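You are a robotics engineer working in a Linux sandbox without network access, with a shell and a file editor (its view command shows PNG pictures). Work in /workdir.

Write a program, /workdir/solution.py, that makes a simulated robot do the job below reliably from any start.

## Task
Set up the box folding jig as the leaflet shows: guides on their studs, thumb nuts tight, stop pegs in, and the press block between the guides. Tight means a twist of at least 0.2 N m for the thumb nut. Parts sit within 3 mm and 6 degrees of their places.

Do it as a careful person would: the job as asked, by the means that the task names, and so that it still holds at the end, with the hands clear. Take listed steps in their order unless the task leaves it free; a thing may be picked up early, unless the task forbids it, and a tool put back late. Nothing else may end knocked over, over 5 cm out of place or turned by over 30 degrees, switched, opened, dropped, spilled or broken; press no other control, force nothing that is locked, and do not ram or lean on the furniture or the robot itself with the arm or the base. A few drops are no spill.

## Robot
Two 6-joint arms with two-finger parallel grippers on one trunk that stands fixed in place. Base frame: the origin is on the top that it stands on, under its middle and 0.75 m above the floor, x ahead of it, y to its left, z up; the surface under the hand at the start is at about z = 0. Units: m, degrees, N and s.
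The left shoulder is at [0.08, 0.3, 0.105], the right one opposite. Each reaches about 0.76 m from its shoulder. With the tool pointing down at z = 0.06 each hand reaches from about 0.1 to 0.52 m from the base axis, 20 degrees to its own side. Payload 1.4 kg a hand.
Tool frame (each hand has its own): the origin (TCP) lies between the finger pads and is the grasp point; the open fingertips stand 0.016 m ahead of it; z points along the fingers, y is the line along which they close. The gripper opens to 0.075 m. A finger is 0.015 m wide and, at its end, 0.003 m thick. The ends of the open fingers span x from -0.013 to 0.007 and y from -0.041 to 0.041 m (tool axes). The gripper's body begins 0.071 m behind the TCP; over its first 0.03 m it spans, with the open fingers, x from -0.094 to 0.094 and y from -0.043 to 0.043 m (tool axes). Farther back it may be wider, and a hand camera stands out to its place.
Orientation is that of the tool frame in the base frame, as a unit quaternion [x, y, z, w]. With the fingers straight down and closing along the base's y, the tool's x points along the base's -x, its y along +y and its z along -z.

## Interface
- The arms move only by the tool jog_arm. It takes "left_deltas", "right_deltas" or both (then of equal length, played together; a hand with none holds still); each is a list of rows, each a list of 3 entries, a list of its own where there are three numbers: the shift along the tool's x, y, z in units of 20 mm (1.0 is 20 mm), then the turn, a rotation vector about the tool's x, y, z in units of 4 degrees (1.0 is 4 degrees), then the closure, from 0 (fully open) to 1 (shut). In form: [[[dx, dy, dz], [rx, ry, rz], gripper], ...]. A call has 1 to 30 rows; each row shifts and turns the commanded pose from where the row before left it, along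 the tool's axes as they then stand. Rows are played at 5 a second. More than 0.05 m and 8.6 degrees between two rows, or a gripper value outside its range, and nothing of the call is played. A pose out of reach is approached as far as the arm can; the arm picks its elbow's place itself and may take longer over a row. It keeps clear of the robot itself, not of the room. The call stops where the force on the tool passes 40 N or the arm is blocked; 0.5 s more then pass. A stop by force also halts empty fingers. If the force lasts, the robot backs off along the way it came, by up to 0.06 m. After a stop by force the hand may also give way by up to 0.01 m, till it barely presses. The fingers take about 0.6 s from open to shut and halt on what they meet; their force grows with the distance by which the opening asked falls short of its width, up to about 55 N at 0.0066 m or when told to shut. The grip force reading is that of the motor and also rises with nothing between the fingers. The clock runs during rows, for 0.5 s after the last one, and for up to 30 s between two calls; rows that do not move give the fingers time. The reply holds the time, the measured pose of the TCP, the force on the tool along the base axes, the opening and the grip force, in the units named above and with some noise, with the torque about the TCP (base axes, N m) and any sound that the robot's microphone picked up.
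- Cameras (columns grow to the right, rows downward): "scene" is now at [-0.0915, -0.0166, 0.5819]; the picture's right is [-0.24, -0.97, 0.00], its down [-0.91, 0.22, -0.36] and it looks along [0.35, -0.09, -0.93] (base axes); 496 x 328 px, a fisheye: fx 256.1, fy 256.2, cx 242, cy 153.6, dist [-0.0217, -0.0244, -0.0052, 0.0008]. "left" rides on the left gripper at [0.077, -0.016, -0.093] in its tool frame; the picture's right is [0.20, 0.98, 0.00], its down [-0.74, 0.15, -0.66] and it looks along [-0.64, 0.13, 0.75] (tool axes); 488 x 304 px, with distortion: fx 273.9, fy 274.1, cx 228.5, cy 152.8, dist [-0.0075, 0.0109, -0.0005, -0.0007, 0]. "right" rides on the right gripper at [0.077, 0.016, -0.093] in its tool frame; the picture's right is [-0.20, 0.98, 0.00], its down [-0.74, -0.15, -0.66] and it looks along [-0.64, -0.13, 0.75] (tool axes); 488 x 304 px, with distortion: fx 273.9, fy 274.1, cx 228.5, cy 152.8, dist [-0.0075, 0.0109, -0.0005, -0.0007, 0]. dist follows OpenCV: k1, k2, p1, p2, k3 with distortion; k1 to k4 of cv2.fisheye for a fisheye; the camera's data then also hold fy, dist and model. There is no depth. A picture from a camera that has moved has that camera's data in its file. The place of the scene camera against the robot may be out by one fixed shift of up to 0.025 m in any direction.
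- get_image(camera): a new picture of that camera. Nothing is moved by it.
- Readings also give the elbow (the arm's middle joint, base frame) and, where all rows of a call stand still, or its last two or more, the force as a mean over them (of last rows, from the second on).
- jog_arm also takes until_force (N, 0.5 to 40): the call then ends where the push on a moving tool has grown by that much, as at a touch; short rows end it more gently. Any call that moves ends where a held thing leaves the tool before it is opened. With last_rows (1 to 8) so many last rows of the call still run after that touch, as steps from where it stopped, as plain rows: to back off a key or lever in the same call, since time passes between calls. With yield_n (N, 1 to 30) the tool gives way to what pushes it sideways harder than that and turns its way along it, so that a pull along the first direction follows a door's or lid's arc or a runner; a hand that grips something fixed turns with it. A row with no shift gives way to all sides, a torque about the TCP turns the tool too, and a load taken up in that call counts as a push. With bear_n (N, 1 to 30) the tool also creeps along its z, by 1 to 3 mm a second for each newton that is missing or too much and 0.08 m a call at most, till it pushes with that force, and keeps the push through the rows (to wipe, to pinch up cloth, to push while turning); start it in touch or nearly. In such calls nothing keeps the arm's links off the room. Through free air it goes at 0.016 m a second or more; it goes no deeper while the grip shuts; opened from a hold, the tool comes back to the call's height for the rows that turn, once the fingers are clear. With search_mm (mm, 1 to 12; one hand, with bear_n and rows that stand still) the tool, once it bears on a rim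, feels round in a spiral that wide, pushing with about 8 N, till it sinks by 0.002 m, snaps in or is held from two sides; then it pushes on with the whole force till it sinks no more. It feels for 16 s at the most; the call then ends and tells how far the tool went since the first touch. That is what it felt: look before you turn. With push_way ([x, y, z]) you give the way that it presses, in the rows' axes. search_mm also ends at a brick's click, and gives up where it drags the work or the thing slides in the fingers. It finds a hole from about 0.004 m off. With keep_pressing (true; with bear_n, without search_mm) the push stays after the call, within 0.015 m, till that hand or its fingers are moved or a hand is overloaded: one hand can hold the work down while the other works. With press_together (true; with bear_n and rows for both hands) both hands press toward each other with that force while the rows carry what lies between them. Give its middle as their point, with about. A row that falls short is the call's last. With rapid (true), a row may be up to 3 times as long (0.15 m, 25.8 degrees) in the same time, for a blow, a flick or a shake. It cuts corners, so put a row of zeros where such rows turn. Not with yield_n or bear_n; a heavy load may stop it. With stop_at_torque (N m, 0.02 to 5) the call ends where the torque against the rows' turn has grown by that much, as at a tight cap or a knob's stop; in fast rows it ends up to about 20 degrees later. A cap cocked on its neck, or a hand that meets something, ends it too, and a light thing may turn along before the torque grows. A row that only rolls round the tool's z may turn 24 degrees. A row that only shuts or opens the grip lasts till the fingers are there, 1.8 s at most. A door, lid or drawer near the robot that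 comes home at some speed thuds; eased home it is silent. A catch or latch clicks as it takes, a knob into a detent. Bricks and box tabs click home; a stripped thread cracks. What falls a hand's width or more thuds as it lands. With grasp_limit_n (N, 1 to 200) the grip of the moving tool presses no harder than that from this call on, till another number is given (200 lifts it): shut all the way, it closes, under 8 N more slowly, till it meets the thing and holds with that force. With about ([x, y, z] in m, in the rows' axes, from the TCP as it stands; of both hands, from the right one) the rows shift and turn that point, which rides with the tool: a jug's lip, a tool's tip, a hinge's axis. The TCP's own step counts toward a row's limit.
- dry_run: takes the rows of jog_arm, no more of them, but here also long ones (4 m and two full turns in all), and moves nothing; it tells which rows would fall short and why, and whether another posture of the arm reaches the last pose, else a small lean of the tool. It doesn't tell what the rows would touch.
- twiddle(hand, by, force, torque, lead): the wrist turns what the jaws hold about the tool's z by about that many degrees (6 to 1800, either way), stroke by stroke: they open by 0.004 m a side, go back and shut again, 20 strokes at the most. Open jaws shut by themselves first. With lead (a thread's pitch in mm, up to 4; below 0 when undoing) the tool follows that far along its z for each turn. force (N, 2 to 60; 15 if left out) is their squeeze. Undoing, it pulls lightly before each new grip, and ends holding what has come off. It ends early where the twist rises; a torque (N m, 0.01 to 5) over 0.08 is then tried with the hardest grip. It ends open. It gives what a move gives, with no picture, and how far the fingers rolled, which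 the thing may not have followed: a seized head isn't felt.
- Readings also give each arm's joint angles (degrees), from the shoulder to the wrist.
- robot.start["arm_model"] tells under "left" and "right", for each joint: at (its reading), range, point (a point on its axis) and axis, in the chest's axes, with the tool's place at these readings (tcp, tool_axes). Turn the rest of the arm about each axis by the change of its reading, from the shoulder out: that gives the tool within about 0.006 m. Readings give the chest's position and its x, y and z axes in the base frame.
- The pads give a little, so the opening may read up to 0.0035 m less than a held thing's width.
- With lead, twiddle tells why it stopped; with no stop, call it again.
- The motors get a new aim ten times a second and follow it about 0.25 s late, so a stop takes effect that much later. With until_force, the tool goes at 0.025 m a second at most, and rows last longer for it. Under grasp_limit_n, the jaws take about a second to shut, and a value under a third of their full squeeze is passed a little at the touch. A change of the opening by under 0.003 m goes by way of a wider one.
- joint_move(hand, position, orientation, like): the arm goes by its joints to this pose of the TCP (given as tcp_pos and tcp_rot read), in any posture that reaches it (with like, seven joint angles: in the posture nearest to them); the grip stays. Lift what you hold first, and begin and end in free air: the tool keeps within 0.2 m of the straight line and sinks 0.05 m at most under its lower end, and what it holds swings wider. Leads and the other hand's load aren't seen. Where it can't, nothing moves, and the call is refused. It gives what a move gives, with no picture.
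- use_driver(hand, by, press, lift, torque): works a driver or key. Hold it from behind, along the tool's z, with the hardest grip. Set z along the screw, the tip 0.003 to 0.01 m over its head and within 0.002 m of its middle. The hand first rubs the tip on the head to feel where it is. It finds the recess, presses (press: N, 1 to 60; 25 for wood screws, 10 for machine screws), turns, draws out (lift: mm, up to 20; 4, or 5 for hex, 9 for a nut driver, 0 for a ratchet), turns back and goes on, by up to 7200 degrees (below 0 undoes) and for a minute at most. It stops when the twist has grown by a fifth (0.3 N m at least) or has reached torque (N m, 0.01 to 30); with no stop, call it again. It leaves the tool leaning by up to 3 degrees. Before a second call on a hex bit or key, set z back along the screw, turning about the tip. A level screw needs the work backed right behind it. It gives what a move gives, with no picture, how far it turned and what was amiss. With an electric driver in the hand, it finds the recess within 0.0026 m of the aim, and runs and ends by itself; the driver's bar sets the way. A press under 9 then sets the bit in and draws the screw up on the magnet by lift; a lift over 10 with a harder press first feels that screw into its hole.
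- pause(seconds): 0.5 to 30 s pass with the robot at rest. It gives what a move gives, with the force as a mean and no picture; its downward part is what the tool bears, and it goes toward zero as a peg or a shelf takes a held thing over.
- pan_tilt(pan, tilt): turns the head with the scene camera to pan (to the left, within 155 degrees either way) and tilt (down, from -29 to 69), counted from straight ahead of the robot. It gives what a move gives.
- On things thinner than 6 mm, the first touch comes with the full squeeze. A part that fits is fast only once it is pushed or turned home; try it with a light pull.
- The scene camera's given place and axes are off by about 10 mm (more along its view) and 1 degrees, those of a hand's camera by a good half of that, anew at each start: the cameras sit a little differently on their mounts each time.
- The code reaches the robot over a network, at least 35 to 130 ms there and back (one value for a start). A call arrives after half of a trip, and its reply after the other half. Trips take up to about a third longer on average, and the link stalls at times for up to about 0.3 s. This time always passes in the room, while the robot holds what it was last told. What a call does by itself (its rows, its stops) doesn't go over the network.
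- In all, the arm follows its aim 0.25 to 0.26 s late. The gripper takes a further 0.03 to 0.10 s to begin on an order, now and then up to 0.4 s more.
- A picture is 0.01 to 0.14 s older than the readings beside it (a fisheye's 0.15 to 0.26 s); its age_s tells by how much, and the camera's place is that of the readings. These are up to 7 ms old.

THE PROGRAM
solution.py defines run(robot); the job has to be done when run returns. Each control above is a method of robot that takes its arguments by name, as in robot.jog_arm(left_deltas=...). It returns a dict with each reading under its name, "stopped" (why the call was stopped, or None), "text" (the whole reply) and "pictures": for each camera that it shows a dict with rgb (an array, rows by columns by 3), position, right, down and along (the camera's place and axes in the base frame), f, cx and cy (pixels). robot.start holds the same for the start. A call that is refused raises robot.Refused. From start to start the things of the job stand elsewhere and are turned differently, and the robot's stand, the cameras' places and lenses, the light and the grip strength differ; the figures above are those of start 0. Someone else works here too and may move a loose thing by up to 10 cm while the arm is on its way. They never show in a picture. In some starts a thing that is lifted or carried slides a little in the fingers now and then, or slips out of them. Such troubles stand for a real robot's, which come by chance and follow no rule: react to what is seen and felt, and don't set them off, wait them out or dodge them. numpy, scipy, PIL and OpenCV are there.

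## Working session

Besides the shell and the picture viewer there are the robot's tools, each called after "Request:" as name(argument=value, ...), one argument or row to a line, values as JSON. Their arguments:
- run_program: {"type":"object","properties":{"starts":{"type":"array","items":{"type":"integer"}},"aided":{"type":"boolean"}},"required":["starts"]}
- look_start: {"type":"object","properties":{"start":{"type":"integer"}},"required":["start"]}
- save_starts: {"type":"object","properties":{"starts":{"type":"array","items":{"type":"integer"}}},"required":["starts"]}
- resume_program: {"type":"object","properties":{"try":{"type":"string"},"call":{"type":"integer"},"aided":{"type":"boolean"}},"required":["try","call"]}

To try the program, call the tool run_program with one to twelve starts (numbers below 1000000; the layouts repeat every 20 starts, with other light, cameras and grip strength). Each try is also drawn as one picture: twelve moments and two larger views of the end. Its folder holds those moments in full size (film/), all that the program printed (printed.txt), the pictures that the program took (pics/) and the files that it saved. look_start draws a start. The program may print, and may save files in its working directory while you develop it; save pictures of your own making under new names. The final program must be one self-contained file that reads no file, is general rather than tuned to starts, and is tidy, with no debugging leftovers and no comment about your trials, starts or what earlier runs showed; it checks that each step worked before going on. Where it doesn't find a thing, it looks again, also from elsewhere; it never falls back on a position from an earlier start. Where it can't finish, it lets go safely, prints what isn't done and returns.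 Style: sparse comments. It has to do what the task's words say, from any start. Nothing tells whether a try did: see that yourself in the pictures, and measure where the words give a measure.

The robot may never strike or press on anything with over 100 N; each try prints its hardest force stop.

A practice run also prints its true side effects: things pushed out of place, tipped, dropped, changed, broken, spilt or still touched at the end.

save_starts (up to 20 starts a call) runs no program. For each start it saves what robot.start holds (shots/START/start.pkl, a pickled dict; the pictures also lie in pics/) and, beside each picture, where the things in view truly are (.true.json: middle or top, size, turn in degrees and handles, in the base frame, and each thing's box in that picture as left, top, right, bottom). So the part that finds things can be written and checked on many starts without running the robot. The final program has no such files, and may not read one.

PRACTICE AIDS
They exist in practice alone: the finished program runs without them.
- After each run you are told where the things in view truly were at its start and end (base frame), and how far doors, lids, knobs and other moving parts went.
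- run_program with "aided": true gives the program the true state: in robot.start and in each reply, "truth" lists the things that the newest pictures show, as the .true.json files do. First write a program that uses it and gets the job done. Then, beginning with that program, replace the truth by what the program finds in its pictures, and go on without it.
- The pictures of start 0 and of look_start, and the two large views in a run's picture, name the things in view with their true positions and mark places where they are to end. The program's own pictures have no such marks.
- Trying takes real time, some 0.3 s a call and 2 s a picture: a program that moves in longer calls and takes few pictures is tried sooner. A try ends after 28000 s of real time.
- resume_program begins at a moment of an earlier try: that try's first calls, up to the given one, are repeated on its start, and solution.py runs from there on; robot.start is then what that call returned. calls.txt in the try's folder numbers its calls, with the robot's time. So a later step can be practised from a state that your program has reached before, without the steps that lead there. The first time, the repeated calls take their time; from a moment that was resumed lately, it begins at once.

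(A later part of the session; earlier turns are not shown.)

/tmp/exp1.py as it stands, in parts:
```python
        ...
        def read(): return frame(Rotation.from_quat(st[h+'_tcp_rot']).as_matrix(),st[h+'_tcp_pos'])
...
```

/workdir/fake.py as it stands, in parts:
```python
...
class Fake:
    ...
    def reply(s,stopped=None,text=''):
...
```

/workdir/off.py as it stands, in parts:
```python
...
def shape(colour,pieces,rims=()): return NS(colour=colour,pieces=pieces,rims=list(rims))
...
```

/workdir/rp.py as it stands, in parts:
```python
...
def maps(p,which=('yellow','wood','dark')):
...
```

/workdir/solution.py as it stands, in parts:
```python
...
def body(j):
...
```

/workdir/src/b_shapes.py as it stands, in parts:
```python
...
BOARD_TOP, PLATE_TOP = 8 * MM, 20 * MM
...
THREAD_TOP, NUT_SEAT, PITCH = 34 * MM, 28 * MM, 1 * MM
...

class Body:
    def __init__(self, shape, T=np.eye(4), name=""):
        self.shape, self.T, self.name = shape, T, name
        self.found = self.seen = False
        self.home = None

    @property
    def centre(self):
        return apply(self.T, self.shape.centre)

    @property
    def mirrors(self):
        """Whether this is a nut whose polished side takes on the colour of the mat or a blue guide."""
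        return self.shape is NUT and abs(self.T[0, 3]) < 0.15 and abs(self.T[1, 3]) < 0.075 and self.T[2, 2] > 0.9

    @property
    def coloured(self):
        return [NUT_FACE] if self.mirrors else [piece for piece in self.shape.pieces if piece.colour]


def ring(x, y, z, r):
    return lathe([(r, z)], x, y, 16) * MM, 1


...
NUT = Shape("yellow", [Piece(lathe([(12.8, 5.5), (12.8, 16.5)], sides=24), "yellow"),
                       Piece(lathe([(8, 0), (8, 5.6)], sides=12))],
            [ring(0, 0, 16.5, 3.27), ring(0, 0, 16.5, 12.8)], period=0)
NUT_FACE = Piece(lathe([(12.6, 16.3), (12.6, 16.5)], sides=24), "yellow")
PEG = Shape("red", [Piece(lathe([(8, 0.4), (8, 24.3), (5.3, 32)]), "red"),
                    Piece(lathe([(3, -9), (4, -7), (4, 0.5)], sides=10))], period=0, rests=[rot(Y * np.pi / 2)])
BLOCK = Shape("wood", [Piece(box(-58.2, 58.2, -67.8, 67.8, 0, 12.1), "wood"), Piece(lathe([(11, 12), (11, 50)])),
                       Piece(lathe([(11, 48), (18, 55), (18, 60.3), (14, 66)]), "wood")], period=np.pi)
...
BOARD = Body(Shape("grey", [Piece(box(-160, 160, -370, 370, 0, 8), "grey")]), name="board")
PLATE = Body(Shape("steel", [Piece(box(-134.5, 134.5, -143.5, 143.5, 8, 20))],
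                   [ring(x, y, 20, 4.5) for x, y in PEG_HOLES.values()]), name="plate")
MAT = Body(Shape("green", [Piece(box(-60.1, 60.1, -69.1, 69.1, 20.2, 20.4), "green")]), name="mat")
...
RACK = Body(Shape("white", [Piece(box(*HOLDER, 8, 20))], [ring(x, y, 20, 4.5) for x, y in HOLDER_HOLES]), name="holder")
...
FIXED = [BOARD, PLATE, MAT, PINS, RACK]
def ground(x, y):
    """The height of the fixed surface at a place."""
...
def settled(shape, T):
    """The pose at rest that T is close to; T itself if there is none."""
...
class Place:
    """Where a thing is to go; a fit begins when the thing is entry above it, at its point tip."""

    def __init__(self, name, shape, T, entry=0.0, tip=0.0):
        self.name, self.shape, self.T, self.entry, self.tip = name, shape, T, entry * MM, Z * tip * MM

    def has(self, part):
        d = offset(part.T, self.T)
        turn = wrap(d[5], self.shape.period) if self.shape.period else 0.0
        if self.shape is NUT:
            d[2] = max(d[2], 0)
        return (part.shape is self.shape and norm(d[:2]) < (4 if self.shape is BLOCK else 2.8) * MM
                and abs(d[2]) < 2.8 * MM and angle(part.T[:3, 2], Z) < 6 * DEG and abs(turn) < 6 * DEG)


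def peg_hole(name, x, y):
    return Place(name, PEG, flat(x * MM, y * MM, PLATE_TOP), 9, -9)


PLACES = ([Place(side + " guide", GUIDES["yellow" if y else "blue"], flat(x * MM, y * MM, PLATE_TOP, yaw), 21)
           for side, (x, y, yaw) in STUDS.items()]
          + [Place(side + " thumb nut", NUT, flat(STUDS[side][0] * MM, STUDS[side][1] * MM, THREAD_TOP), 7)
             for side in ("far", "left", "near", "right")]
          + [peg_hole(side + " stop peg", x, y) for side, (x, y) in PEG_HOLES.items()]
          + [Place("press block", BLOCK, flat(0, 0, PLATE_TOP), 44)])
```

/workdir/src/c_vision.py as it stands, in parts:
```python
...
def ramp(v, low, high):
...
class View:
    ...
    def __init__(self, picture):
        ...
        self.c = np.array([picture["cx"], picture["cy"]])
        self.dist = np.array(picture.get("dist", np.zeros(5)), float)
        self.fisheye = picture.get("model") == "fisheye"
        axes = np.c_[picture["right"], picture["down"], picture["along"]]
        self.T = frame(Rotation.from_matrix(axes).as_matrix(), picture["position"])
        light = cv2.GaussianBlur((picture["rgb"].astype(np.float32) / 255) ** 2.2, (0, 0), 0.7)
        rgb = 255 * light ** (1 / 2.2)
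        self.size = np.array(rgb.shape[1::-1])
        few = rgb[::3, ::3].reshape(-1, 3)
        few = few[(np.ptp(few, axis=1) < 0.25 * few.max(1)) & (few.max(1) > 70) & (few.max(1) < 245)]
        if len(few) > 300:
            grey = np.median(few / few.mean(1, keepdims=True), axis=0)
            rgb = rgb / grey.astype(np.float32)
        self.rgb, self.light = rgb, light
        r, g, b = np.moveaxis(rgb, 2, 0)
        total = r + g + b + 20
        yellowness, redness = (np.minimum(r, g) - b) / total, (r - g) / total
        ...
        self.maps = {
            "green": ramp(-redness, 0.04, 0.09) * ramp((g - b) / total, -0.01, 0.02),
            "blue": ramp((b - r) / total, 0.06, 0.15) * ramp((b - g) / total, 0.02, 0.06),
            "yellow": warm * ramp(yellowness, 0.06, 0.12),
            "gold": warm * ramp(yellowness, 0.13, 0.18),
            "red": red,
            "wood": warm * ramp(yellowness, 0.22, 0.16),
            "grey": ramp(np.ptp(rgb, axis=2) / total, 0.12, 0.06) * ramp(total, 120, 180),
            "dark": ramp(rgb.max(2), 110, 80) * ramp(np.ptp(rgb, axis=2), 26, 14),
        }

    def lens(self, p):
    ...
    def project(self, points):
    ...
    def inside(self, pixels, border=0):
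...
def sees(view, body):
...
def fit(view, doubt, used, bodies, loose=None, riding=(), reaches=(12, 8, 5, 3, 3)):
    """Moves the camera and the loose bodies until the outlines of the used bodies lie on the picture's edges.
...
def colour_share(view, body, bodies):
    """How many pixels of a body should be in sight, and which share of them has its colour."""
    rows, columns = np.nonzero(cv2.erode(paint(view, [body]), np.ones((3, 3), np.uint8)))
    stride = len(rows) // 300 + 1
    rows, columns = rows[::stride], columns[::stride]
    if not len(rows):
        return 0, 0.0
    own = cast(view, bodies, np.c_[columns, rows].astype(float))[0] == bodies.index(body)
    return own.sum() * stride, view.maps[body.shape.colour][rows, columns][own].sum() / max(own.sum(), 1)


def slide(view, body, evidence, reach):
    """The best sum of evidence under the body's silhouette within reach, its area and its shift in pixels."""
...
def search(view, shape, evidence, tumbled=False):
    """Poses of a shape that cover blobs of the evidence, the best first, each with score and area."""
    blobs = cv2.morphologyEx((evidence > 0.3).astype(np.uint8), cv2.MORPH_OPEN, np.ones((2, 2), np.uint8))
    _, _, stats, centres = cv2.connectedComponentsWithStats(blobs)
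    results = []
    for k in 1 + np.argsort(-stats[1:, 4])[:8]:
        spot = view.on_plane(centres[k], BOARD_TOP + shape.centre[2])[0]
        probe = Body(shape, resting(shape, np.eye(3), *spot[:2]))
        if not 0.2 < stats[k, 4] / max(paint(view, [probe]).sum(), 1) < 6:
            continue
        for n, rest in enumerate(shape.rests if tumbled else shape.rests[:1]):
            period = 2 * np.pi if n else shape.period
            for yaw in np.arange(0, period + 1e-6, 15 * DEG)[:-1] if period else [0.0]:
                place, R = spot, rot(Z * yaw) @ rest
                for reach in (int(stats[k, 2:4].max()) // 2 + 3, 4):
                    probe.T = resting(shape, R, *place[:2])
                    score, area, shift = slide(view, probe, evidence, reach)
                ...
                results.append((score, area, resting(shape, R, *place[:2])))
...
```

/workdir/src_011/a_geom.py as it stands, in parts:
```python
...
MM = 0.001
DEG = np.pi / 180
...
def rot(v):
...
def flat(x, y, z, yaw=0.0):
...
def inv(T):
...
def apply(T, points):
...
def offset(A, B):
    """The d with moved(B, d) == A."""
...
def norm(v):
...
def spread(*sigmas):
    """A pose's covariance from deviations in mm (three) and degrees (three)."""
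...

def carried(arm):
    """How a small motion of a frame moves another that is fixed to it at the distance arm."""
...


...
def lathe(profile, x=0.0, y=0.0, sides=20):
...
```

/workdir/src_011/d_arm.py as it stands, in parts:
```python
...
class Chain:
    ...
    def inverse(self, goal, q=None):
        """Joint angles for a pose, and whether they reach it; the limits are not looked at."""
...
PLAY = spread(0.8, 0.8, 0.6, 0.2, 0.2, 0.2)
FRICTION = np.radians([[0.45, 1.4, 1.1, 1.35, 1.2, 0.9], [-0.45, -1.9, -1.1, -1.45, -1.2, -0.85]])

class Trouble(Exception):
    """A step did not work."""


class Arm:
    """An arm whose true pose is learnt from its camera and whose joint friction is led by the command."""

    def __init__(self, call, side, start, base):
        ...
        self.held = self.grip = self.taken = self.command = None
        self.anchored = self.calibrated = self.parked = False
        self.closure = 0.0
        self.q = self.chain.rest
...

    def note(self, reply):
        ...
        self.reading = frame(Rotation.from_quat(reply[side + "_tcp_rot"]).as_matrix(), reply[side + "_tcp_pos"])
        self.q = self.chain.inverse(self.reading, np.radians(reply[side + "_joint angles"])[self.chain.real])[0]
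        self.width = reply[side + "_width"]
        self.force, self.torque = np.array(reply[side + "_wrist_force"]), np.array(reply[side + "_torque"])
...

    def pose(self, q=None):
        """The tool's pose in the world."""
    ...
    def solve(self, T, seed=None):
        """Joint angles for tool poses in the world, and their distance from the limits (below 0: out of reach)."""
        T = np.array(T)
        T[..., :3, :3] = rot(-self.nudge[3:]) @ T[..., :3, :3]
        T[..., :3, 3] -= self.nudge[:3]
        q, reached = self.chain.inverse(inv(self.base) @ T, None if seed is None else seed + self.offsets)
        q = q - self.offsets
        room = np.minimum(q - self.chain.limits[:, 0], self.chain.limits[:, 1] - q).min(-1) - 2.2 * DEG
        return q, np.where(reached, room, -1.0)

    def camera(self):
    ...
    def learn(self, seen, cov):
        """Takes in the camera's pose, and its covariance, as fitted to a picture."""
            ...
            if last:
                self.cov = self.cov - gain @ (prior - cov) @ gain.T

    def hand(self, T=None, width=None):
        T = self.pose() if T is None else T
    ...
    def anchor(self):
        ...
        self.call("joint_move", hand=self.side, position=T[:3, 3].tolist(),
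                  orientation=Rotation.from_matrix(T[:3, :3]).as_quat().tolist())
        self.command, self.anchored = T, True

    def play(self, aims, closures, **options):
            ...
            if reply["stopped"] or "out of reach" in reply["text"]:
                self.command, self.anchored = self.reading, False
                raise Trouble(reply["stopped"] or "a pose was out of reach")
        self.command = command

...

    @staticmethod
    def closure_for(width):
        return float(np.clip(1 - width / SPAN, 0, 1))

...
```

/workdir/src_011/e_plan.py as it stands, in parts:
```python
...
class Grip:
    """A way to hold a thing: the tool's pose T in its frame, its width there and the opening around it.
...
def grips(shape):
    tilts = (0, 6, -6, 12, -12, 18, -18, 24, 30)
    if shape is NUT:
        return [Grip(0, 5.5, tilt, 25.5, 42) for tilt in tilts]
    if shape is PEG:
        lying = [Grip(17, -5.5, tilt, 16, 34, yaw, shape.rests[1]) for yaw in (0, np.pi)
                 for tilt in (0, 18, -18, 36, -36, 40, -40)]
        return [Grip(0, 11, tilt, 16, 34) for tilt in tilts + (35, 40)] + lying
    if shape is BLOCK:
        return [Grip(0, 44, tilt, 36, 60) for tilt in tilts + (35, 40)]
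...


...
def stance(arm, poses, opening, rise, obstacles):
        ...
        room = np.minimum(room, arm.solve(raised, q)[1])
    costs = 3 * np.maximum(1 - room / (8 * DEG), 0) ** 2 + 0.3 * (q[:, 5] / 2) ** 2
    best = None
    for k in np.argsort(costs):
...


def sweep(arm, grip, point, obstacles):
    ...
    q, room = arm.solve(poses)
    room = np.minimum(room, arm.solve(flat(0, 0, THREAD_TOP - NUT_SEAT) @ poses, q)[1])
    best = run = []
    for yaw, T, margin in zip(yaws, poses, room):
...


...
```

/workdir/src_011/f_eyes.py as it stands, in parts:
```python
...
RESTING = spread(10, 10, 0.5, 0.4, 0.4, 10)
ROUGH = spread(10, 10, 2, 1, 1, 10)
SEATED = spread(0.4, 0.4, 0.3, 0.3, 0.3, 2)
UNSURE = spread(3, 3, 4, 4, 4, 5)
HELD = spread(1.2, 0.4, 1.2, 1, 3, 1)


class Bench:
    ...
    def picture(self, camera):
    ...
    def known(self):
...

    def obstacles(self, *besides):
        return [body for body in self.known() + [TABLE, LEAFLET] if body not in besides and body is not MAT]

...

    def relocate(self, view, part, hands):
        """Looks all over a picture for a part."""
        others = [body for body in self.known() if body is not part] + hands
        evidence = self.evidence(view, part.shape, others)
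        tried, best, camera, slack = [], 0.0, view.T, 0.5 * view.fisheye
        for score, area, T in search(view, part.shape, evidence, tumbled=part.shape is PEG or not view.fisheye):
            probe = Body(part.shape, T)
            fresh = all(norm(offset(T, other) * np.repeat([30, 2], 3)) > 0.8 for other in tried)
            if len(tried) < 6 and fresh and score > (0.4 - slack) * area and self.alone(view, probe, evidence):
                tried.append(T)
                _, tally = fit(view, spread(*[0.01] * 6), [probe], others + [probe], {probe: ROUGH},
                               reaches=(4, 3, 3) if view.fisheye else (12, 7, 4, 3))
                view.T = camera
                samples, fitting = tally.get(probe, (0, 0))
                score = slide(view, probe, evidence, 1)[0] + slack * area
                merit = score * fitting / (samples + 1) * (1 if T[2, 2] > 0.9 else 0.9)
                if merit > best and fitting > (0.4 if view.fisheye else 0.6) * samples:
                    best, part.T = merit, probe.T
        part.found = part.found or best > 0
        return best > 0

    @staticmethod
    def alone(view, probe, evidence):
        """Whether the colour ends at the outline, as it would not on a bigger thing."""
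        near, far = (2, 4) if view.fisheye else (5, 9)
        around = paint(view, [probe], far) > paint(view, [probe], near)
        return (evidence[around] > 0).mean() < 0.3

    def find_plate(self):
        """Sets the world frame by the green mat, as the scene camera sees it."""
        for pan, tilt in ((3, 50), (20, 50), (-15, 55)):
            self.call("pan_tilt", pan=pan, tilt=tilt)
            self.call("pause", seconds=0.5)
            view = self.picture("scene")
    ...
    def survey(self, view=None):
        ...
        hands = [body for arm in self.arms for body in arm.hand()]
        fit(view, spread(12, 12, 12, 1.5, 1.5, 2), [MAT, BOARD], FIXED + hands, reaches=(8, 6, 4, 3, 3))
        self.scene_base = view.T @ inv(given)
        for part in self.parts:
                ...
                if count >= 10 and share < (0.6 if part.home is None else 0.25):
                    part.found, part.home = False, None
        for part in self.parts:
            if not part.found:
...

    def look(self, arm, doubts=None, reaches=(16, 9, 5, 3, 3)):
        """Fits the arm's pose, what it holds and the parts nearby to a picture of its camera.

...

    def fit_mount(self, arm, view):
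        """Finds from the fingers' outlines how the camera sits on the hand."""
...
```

```bash
cd /workdir; python - <<'E'
def sub(p,pairs):
    s=open(p).read()
    for a,b in pairs:
        assert a in s,(p,a)
        s=s.replace(a,b,1)
    open(p,'w').write(s)
sub('src/b_shapes.py',[
('''class Body:
    def __init__(self, shape, T=np.eye(4), name=""):
        self.shape, self.T, self.name = shape, T, name
        self.found = self.seen = False
        self.home = None
''','''class Body:
    """A thing at a pose.

    found: the pose is known; close: from a hand's camera; seen: in its last picture; home: the pose in its place.
    """

    def __init__(self, shape, T=np.eye(4), name=""):
        self.shape, self.T, self.name = shape, T, name
        self.found = self.close = self.seen = self.tight = False
        self.home = self.turns = None
'''),
('''def ring(x, y, z, r):
    return lathe([(r, z)], x, y, 16) * MM, 1
''','''def ring(x, y, z, r, facing=1):
    return lathe([(r, z)], x, y, 16) * MM, facing
'''),
('''            [ring(0, 0, 16.5, 3.27), ring(0, 0, 16.5, 12.8)], period=0)
''','''            [ring(0, 0, 16.5, 3.27), ring(0, 0, 16.5, 12.8), ring(0, 0, 0, 3.27, -1), ring(0, 0, 0, 8, -1)],
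            period=0, rests=[rot(Y * np.pi / 2), rot(Y * np.pi)])
'''),
('''    """Where a thing is to go; a fit begins when the thing is entry above it, at its point tip."""

    def __init__(self, name, shape, T, entry=0.0, tip=0.0):
        self.name, self.shape, self.T, self.entry, self.tip = name, shape, T, entry * MM, Z * tip * MM
''','''    """Where a thing is to go; its point tip has to be aimed when the thing is at each of the entries above it."""

    def __init__(self, name, shape, T, entries=(), tip=0.0):
        self.name, self.shape, self.T, self.tip = name, shape, T, Z * tip * MM
        self.entries = [entry * MM for entry in entries]
        self.entry = max(self.entries, default=0.0)
'''),
("(4 if self.shape is BLOCK else 2.8) * MM","(2 if self.shape is BLOCK else 2.8) * MM"),
("PLATE_TOP), 9, -9)","PLATE_TOP), [9], -9)"),
("PLATE_TOP, yaw), 21)","PLATE_TOP, yaw), [21])"),
("THREAD_TOP), 7)","THREAD_TOP), [7])"),
("flat(0, 0, PLATE_TOP), 44)])","flat(0, 0, PLATE_TOP), [46, 6])])"),
])
sub('src/c_vision.py',[
('''        few = rgb[::3, ::3]''','''        glare = ramp(rgb[..., :2].min(2), 235, 248)
        few = rgb[::3, ::3]'''),
('''            "dark": ramp(rgb.max(2), 110, 80) * ramp(np.ptp(rgb, axis=2), 26, 14),
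''','''            "dark": ramp(rgb.max(2), 110, 80) * ramp(np.ptp(rgb, axis=2), 26, 14),
            "glare": glare,
'''),
('''    return own.sum() * stride, view.maps[body.shape.colour][rows, columns][own].sum() / max(own.sum(), 1)
''','''    match = np.maximum(view.maps[body.shape.colour], view.maps["glare"] * body.mirrors)[rows, columns]
    return own.sum() * stride, match[own].sum() / max(own.sum(), 1)
'''),
("            period = 2 * np.pi if n else shape.period\n","            period = shape.period if abs(rest[2, 2]) > 0.9 else 2 * np.pi\n"),
("        for n, rest in enumerate(shape.rests if tumbled else shape.rests[:1]):","        for rest in shape.rests if tumbled else shape.rests[:1]:"),
])
sub('src/d_arm.py',[
('''        self.q = self.chain.inverse(self.reading, np.radians(reply[side + "_joint angles"])[self.chain.real])[0]
''','''        self.angles = [float(a) for a in reply[side + "_joint angles"]]
        self.q = self.chain.inverse(self.reading, np.radians(self.angles)[self.chain.real])[0]
'''),
('''        """Joint angles for tool poses in the world, and their distance from the limits (below 0: out of reach)."""
''','''        """Joint angles for tool poses in the world, and their distance from the limits (below 0: out of reach).

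        A nearly stretched elbow counts as a limit, as the arm follows its aim badly there.
        """
'''),
('''        room = np.minimum(q - self.chain.limits[:, 0], self.chain.limits[:, 1] - q).min(-1) - 2.2 * DEG
        return q, np.where(reached, room, -1.0)
''','''        rooms = np.minimum(q - self.chain.limits[:, 0], self.chain.limits[:, 1] - q) - 2.2 * DEG
        rooms[..., 2] = np.minimum(rooms[..., 2], 0.45 * (q[..., 2] - 28 * DEG))
        rooms[..., 3] -= 0.3 * np.maximum(45 * DEG - q[..., 2], 0)
        return q, np.where(reached, rooms.min(-1), -1.0)
'''),
('''                self.cov = self.cov - gain @ (prior - cov) @ gain.T
''','''                self.cov = self.cov - gain @ (prior - cov) @ gain.T
        self.cov[:6, :6] += CREEP
'''),
('''FRICTION = np.radians''','''CREEP = spread(0.15, 0.15, 0, 0, 0, 0.02)
FRICTION = np.radians'''),
('''                  orientation=Rotation.from_matrix(T[:3, :3]).as_quat().tolist())
        self.command, self.anchored = T, True
''','''                  orientation=Rotation.from_matrix(T[:3, :3]).as_quat().tolist(), like=self.angles)
        self.command = T
'''),
("        self.anchored = self.calibrated = self.parked = False\n","        self.calibrated = self.parked = False\n"),
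('''                self.command, self.anchored = self.reading, False
                raise Trouble(reply["stopped"] or "a pose was out of reach")
''','''                self.command = self.reading
                why = reply["stopped"] or "a pose was out of reach"
                raise (Slip if "left the tool" in why else Trouble)(why)
'''),
('''    """A step did not work."""
''','''    """A step did not work."""


class Slip(Trouble):
    """What the fingers held has slipped."""
'''),
])
sub('src/e_plan.py',[
('''    if shape is NUT:
        return [Grip(0, 5.5, tilt, 25.5, 42) for tilt in tilts]
    if shape is PEG:
        lying = [Grip(17, -5.5, tilt, 16, 34, yaw, shape.rests[1]) for yaw in (0, np.pi)
                 for tilt in (0, 18, -18, 36, -36, 40, -40)]
        return [Grip(0, 11, tilt, 16, 34) for tilt in tilts + (35, 40)] + lying
''','''    rolls = [(tilt, yaw) for tilt in (0, 18, -18, 36, -36, -40) for yaw in (0, np.pi)]
    if shape is NUT:
        return ([Grip(0, 5.5, tilt, 25.5, 42) for tilt in tilts]
                + [Grip(10.5, -6, tilt, 25.5, 42, yaw, shape.rests[1]) for tilt, yaw in rolls]
                + [Grip(8, -6, tilt, 16.5, 32, yaw + np.pi / 2, shape.rests[1], 2) for tilt, yaw in rolls[:6]]
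                + [Grip(0, -13.5, tilt, 25.5, 42, 0, shape.rests[2]) for tilt, _ in rolls[::2]])
    if shape is PEG:
        return ([Grip(0, 11, tilt, 16, 34) for tilt in tilts + (35, 40)]
                + [Grip(17, -5.5, tilt, 16, 34, yaw, shape.rests[1]) for tilt, yaw in rolls]
                + [Grip(11.5, -5, tilt, 41, 56, yaw + np.pi / 2, shape.rests[1], 4) for tilt, yaw in rolls[:6]])
'''),
("+ 0.3 * (q[:, 5] / 2) ** 2\n","+ 0.3 * (q[:, 5] / 2) ** 2 + (poses[:, 2, 1] / 0.2) ** 2\n"),
('''    room = np.minimum(room, arm.solve(flat(0, 0, THREAD_TOP - NUT_SEAT) @ poses, q)[1])
''','''    q, high = arm.solve(flat(0, 0, THREAD_TOP - NUT_SEAT) @ poses, q)
    room = np.minimum(room, high) * (q[:, 2] > 43 * DEG)
'''),
])
E
cat > /tmp/edit_f.py <<'E'
p='/workdir/src/f_eyes.py'; s=open(p).read()
a=s.index("    def relocate(self"); b=s.index("    @staticmethod\n    def alone")
s=s[:a]+'''    def relocate(self, view, part, hands):
        """Looks all over a picture for a part."""
        others = [body for body in self.known() if body is not part] + hands
        evidence = self.evidence(view, part.shape, others)
        slack = 0.5 * view.fisheye
        starts = []
        for score, area, T in search(view, part.shape, evidence, tumbled=part.shape is PEG or not view.fisheye):
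            fresh = all(norm(offset(T, other) * np.repeat([30, 2], 3)) > 0.8 for other in starts)
            if len(starts) < 6 and fresh and score > (0.4 - slack) * area:
                starts += [T] * self.alone(view, Body(part.shape, T), evidence)
        ways = [(ROUGH, (4, 3, 3), 1.0)] if view.fisheye else [(ROUGH, (12, 7, 4, 3), 1.0), (LEANING, WIDE[3:], 0.85)]
        best, camera = 0.0, view.T
        for T in starts:
            for doubt, reaches, weight in ways:
                probe = Body(part.shape, T)
                _, tally = fit(view, spread(*[0.01] * 6), [probe], others + [probe], {probe: doubt}, reaches=reaches)
                view.T = camera
                samples, fitting = tally.get(probe, (0, 0))
                score, area, _ = slide(view, probe, evidence, 1)
                merit = (score + slack * area) * fitting / (samples + 1) * weight * (1 if T[2, 2] > 0.9 else 0.9)
                if merit > best and fitting > (0.4 if view.fisheye else 0.6) * samples and self.possible(probe):
                    best, part.T = merit, probe.T
        if best:
            part.found, part.close = True, not view.fisheye
        return best > 0

    @staticmethod
    def possible(body):
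        """Whether a body lies on or a little above what is under it."""
        points = apply(body.T, body.shape.pieces[0].points)
        return -4 * MM < min(z - ground(x, y) for x, y, z in points) < 50 * MM

'''+s[b:]
s=s.replace('''        fit(view, spread(12, 12, 12, 1.5, 1.5, 2), [MAT, BOARD], FIXED + hands, reaches=(8, 6, 4, 3, 3))
''','''        fit(view, spread(12, 12, 12, 1.5, 1.5, 2), [BOARD] + self.landmarks(), FIXED + self.landmarks()[1:] + hands,
            reaches=(8, 6, 4, 3, 3))
''')
s=s.replace('''                    part.found, part.home = False, None
''','''                    part.found, part.home, part.tight = False, None, False
''')
s=s.replace('''    def obstacles(self''','''    def landmarks(self):
        return [MAT] + [part for part in self.parts if part.home is not None and part.shape.period]

    def obstacles(self''')
a=s.index("    def look(self"); b=s.index("    def fit_mount")
s=s[:a]+'''    def look(self, arm, doubts=None, reaches=NARROW, sought=None):
        """Fits the arm's pose, what it holds and the parts nearby to a picture of its camera.

        doubts overrides how well parts are known; the sought part is looked for all over if it is not seen.
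        """
        view = self.picture(arm.side)
        if arm.mount_cov[0, 0] > (0.25 * MM) ** 2 and not arm.held and arm.width > 0.01:
            self.fit_mount(arm, view)
        expected = {part: self.expectation(arm, part) for part in self.parts}
        expected.update({part: (expected[part][0], doubt) for part, doubt in (doubts or {}).items()})
        cov = self.match(arm, view, expected, reaches, sought)
        if cov is None and arm.calibrated:
            arm.cov[:6, :6] += SHOVED
            cov = self.match(arm, view, expected, WIDE, sought)
        if cov is None:
            arm.calibrated = False
            raise Trouble(f"the {arm.side} camera does not find the jig")
        arm.learn(view.T, cov)
        if arm.held:
            if arm.held.seen:
                arm.grip = inv(arm.pose()) @ arm.held.T
                if norm(offset(arm.grip, arm.taken) / np.repeat([2 * MM, 4 * DEG], 3)) > 1:
                    arm.taken = arm.grip
            arm.held.T = arm.pose() @ arm.grip

    @staticmethod
    def expectation(arm, part):
        """Where a part should be, and the covariance of that."""
        if part is arm.held:
            return arm.pose() @ arm.taken, turned(HELD, arm.pose())
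        if part.home is not None:
            return part.home, SEATED
        T = settled(part.shape, part.T)
        return T, UNSURE if T is part.T else RESTING

    def match(self, arm, view, expected, reaches, sought):
        """Fits a view and marks the parts seen in it. Gives its covariance, or None if the jig does not fit."""
        prior, J = arm.camera()
        left_out = []
        for first in (True, False):
            view.T, hand = prior, arm.hand()[:2]
            for part in self.parts:
                part.T, part.seen = expected[part][0], False
            near = [part for part in self.parts if part.found and part not in left_out and sees(view, part)
                    and norm(part.centre - prior[:3, 3]) < 0.22 + part.shape.radius]
            covs, tally = fit(view, J @ arm.cov @ J.T, [MAT, BOARD, PLATE, RACK] + near, self.known() + hand,
                              {part: expected[part][1] for part in near}, hand + [arm.held] * bool(arm.held), reaches)
            self.view, self.tally = view, tally  # build: drop
            marks = [tally[body] for body in self.landmarks() if body in tally]
            if not any(fitting > max(0.55 * samples, 20 if arm.calibrated else 50) for samples, fitting in marks):
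                if not arm.calibrated or sum(samples for samples, _ in marks) > 80:
                    for part in near:
                        part.T = expected[part][0]
                    return None
            missing = [part for part in near if not self.confirm(view, part, tally, hand)]
            unseen = [part for part in near if not part.seen and part is not arm.held]
            for part in unseen:
                part.T = expected[part][0]
            if not first:
                break
            left_out = [part for part in unseen if tally[part][1] > 5]
            for part in missing + [sought] * bool(sought and not sought.seen):
                part.found = part.home is not None or part is arm.held
            regained = [part for part in sorted(self.parts, key=lambda part: part is not sought)
                        if not part.found and self.relocate(view, part, hand)]
            for part in regained:
                expected[part] = self.expectation(arm, part)
            if not left_out and not regained:
                break
            left_out = [part for part in left_out if part not in regained]
        return covs[view]

    def confirm(self, view, part, tally, hand):
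        """Marks a part as seen if the fit found it. False if it should be in plain sight and is not."""
        count, share = colour_share(view, part, self.known() + hand)
        samples, fitting = tally.get(part, (0, 0))
        part.seen = samples >= 20 and fitting > 0.5 * samples and share > 0.7
        part.close |= part.seen and samples >= 40
        radius = part.shape.radius * view.f[0] / norm(part.centre - view.T[:3, 3])
        hidden = count < 0.6 * radius ** 2 or not view.inside(view.project(part.centre), 15)[0]
        return part.seen or hidden or share > 0.6

'''+s[b:]
s=s.replace('''HELD = spread(1.2, 0.4, 1.2, 1, 3, 1)
''','''LEANING = spread(10, 10, 10, 12, 12, 12)
HELD = spread(1.2, 0.4, 1.2, 1, 3, 1)
SHOVED = spread(15, 15, 1, 0.2, 0.2, 3)
NARROW, WIDE = (16, 9, 5, 3, 3), (60, 45, 30, 20, 12, 8, 5, 3, 3)
''')
open(p,'w').write(s)
p='/workdir/src/a_geom.py'; s=open(p).read()
s=s.replace('''def carried(arm):''','''def turned(cov, T):
    """A covariance along the axes of T, expressed along the outer axes."""
    axes = np.kron(np.eye(2), T[:3, :3])
    return axes @ cov @ axes.T


def carried(arm):''')
open(p,'w').write(s)
E
python /tmp/edit_f.py
```

```text
(no output)
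```

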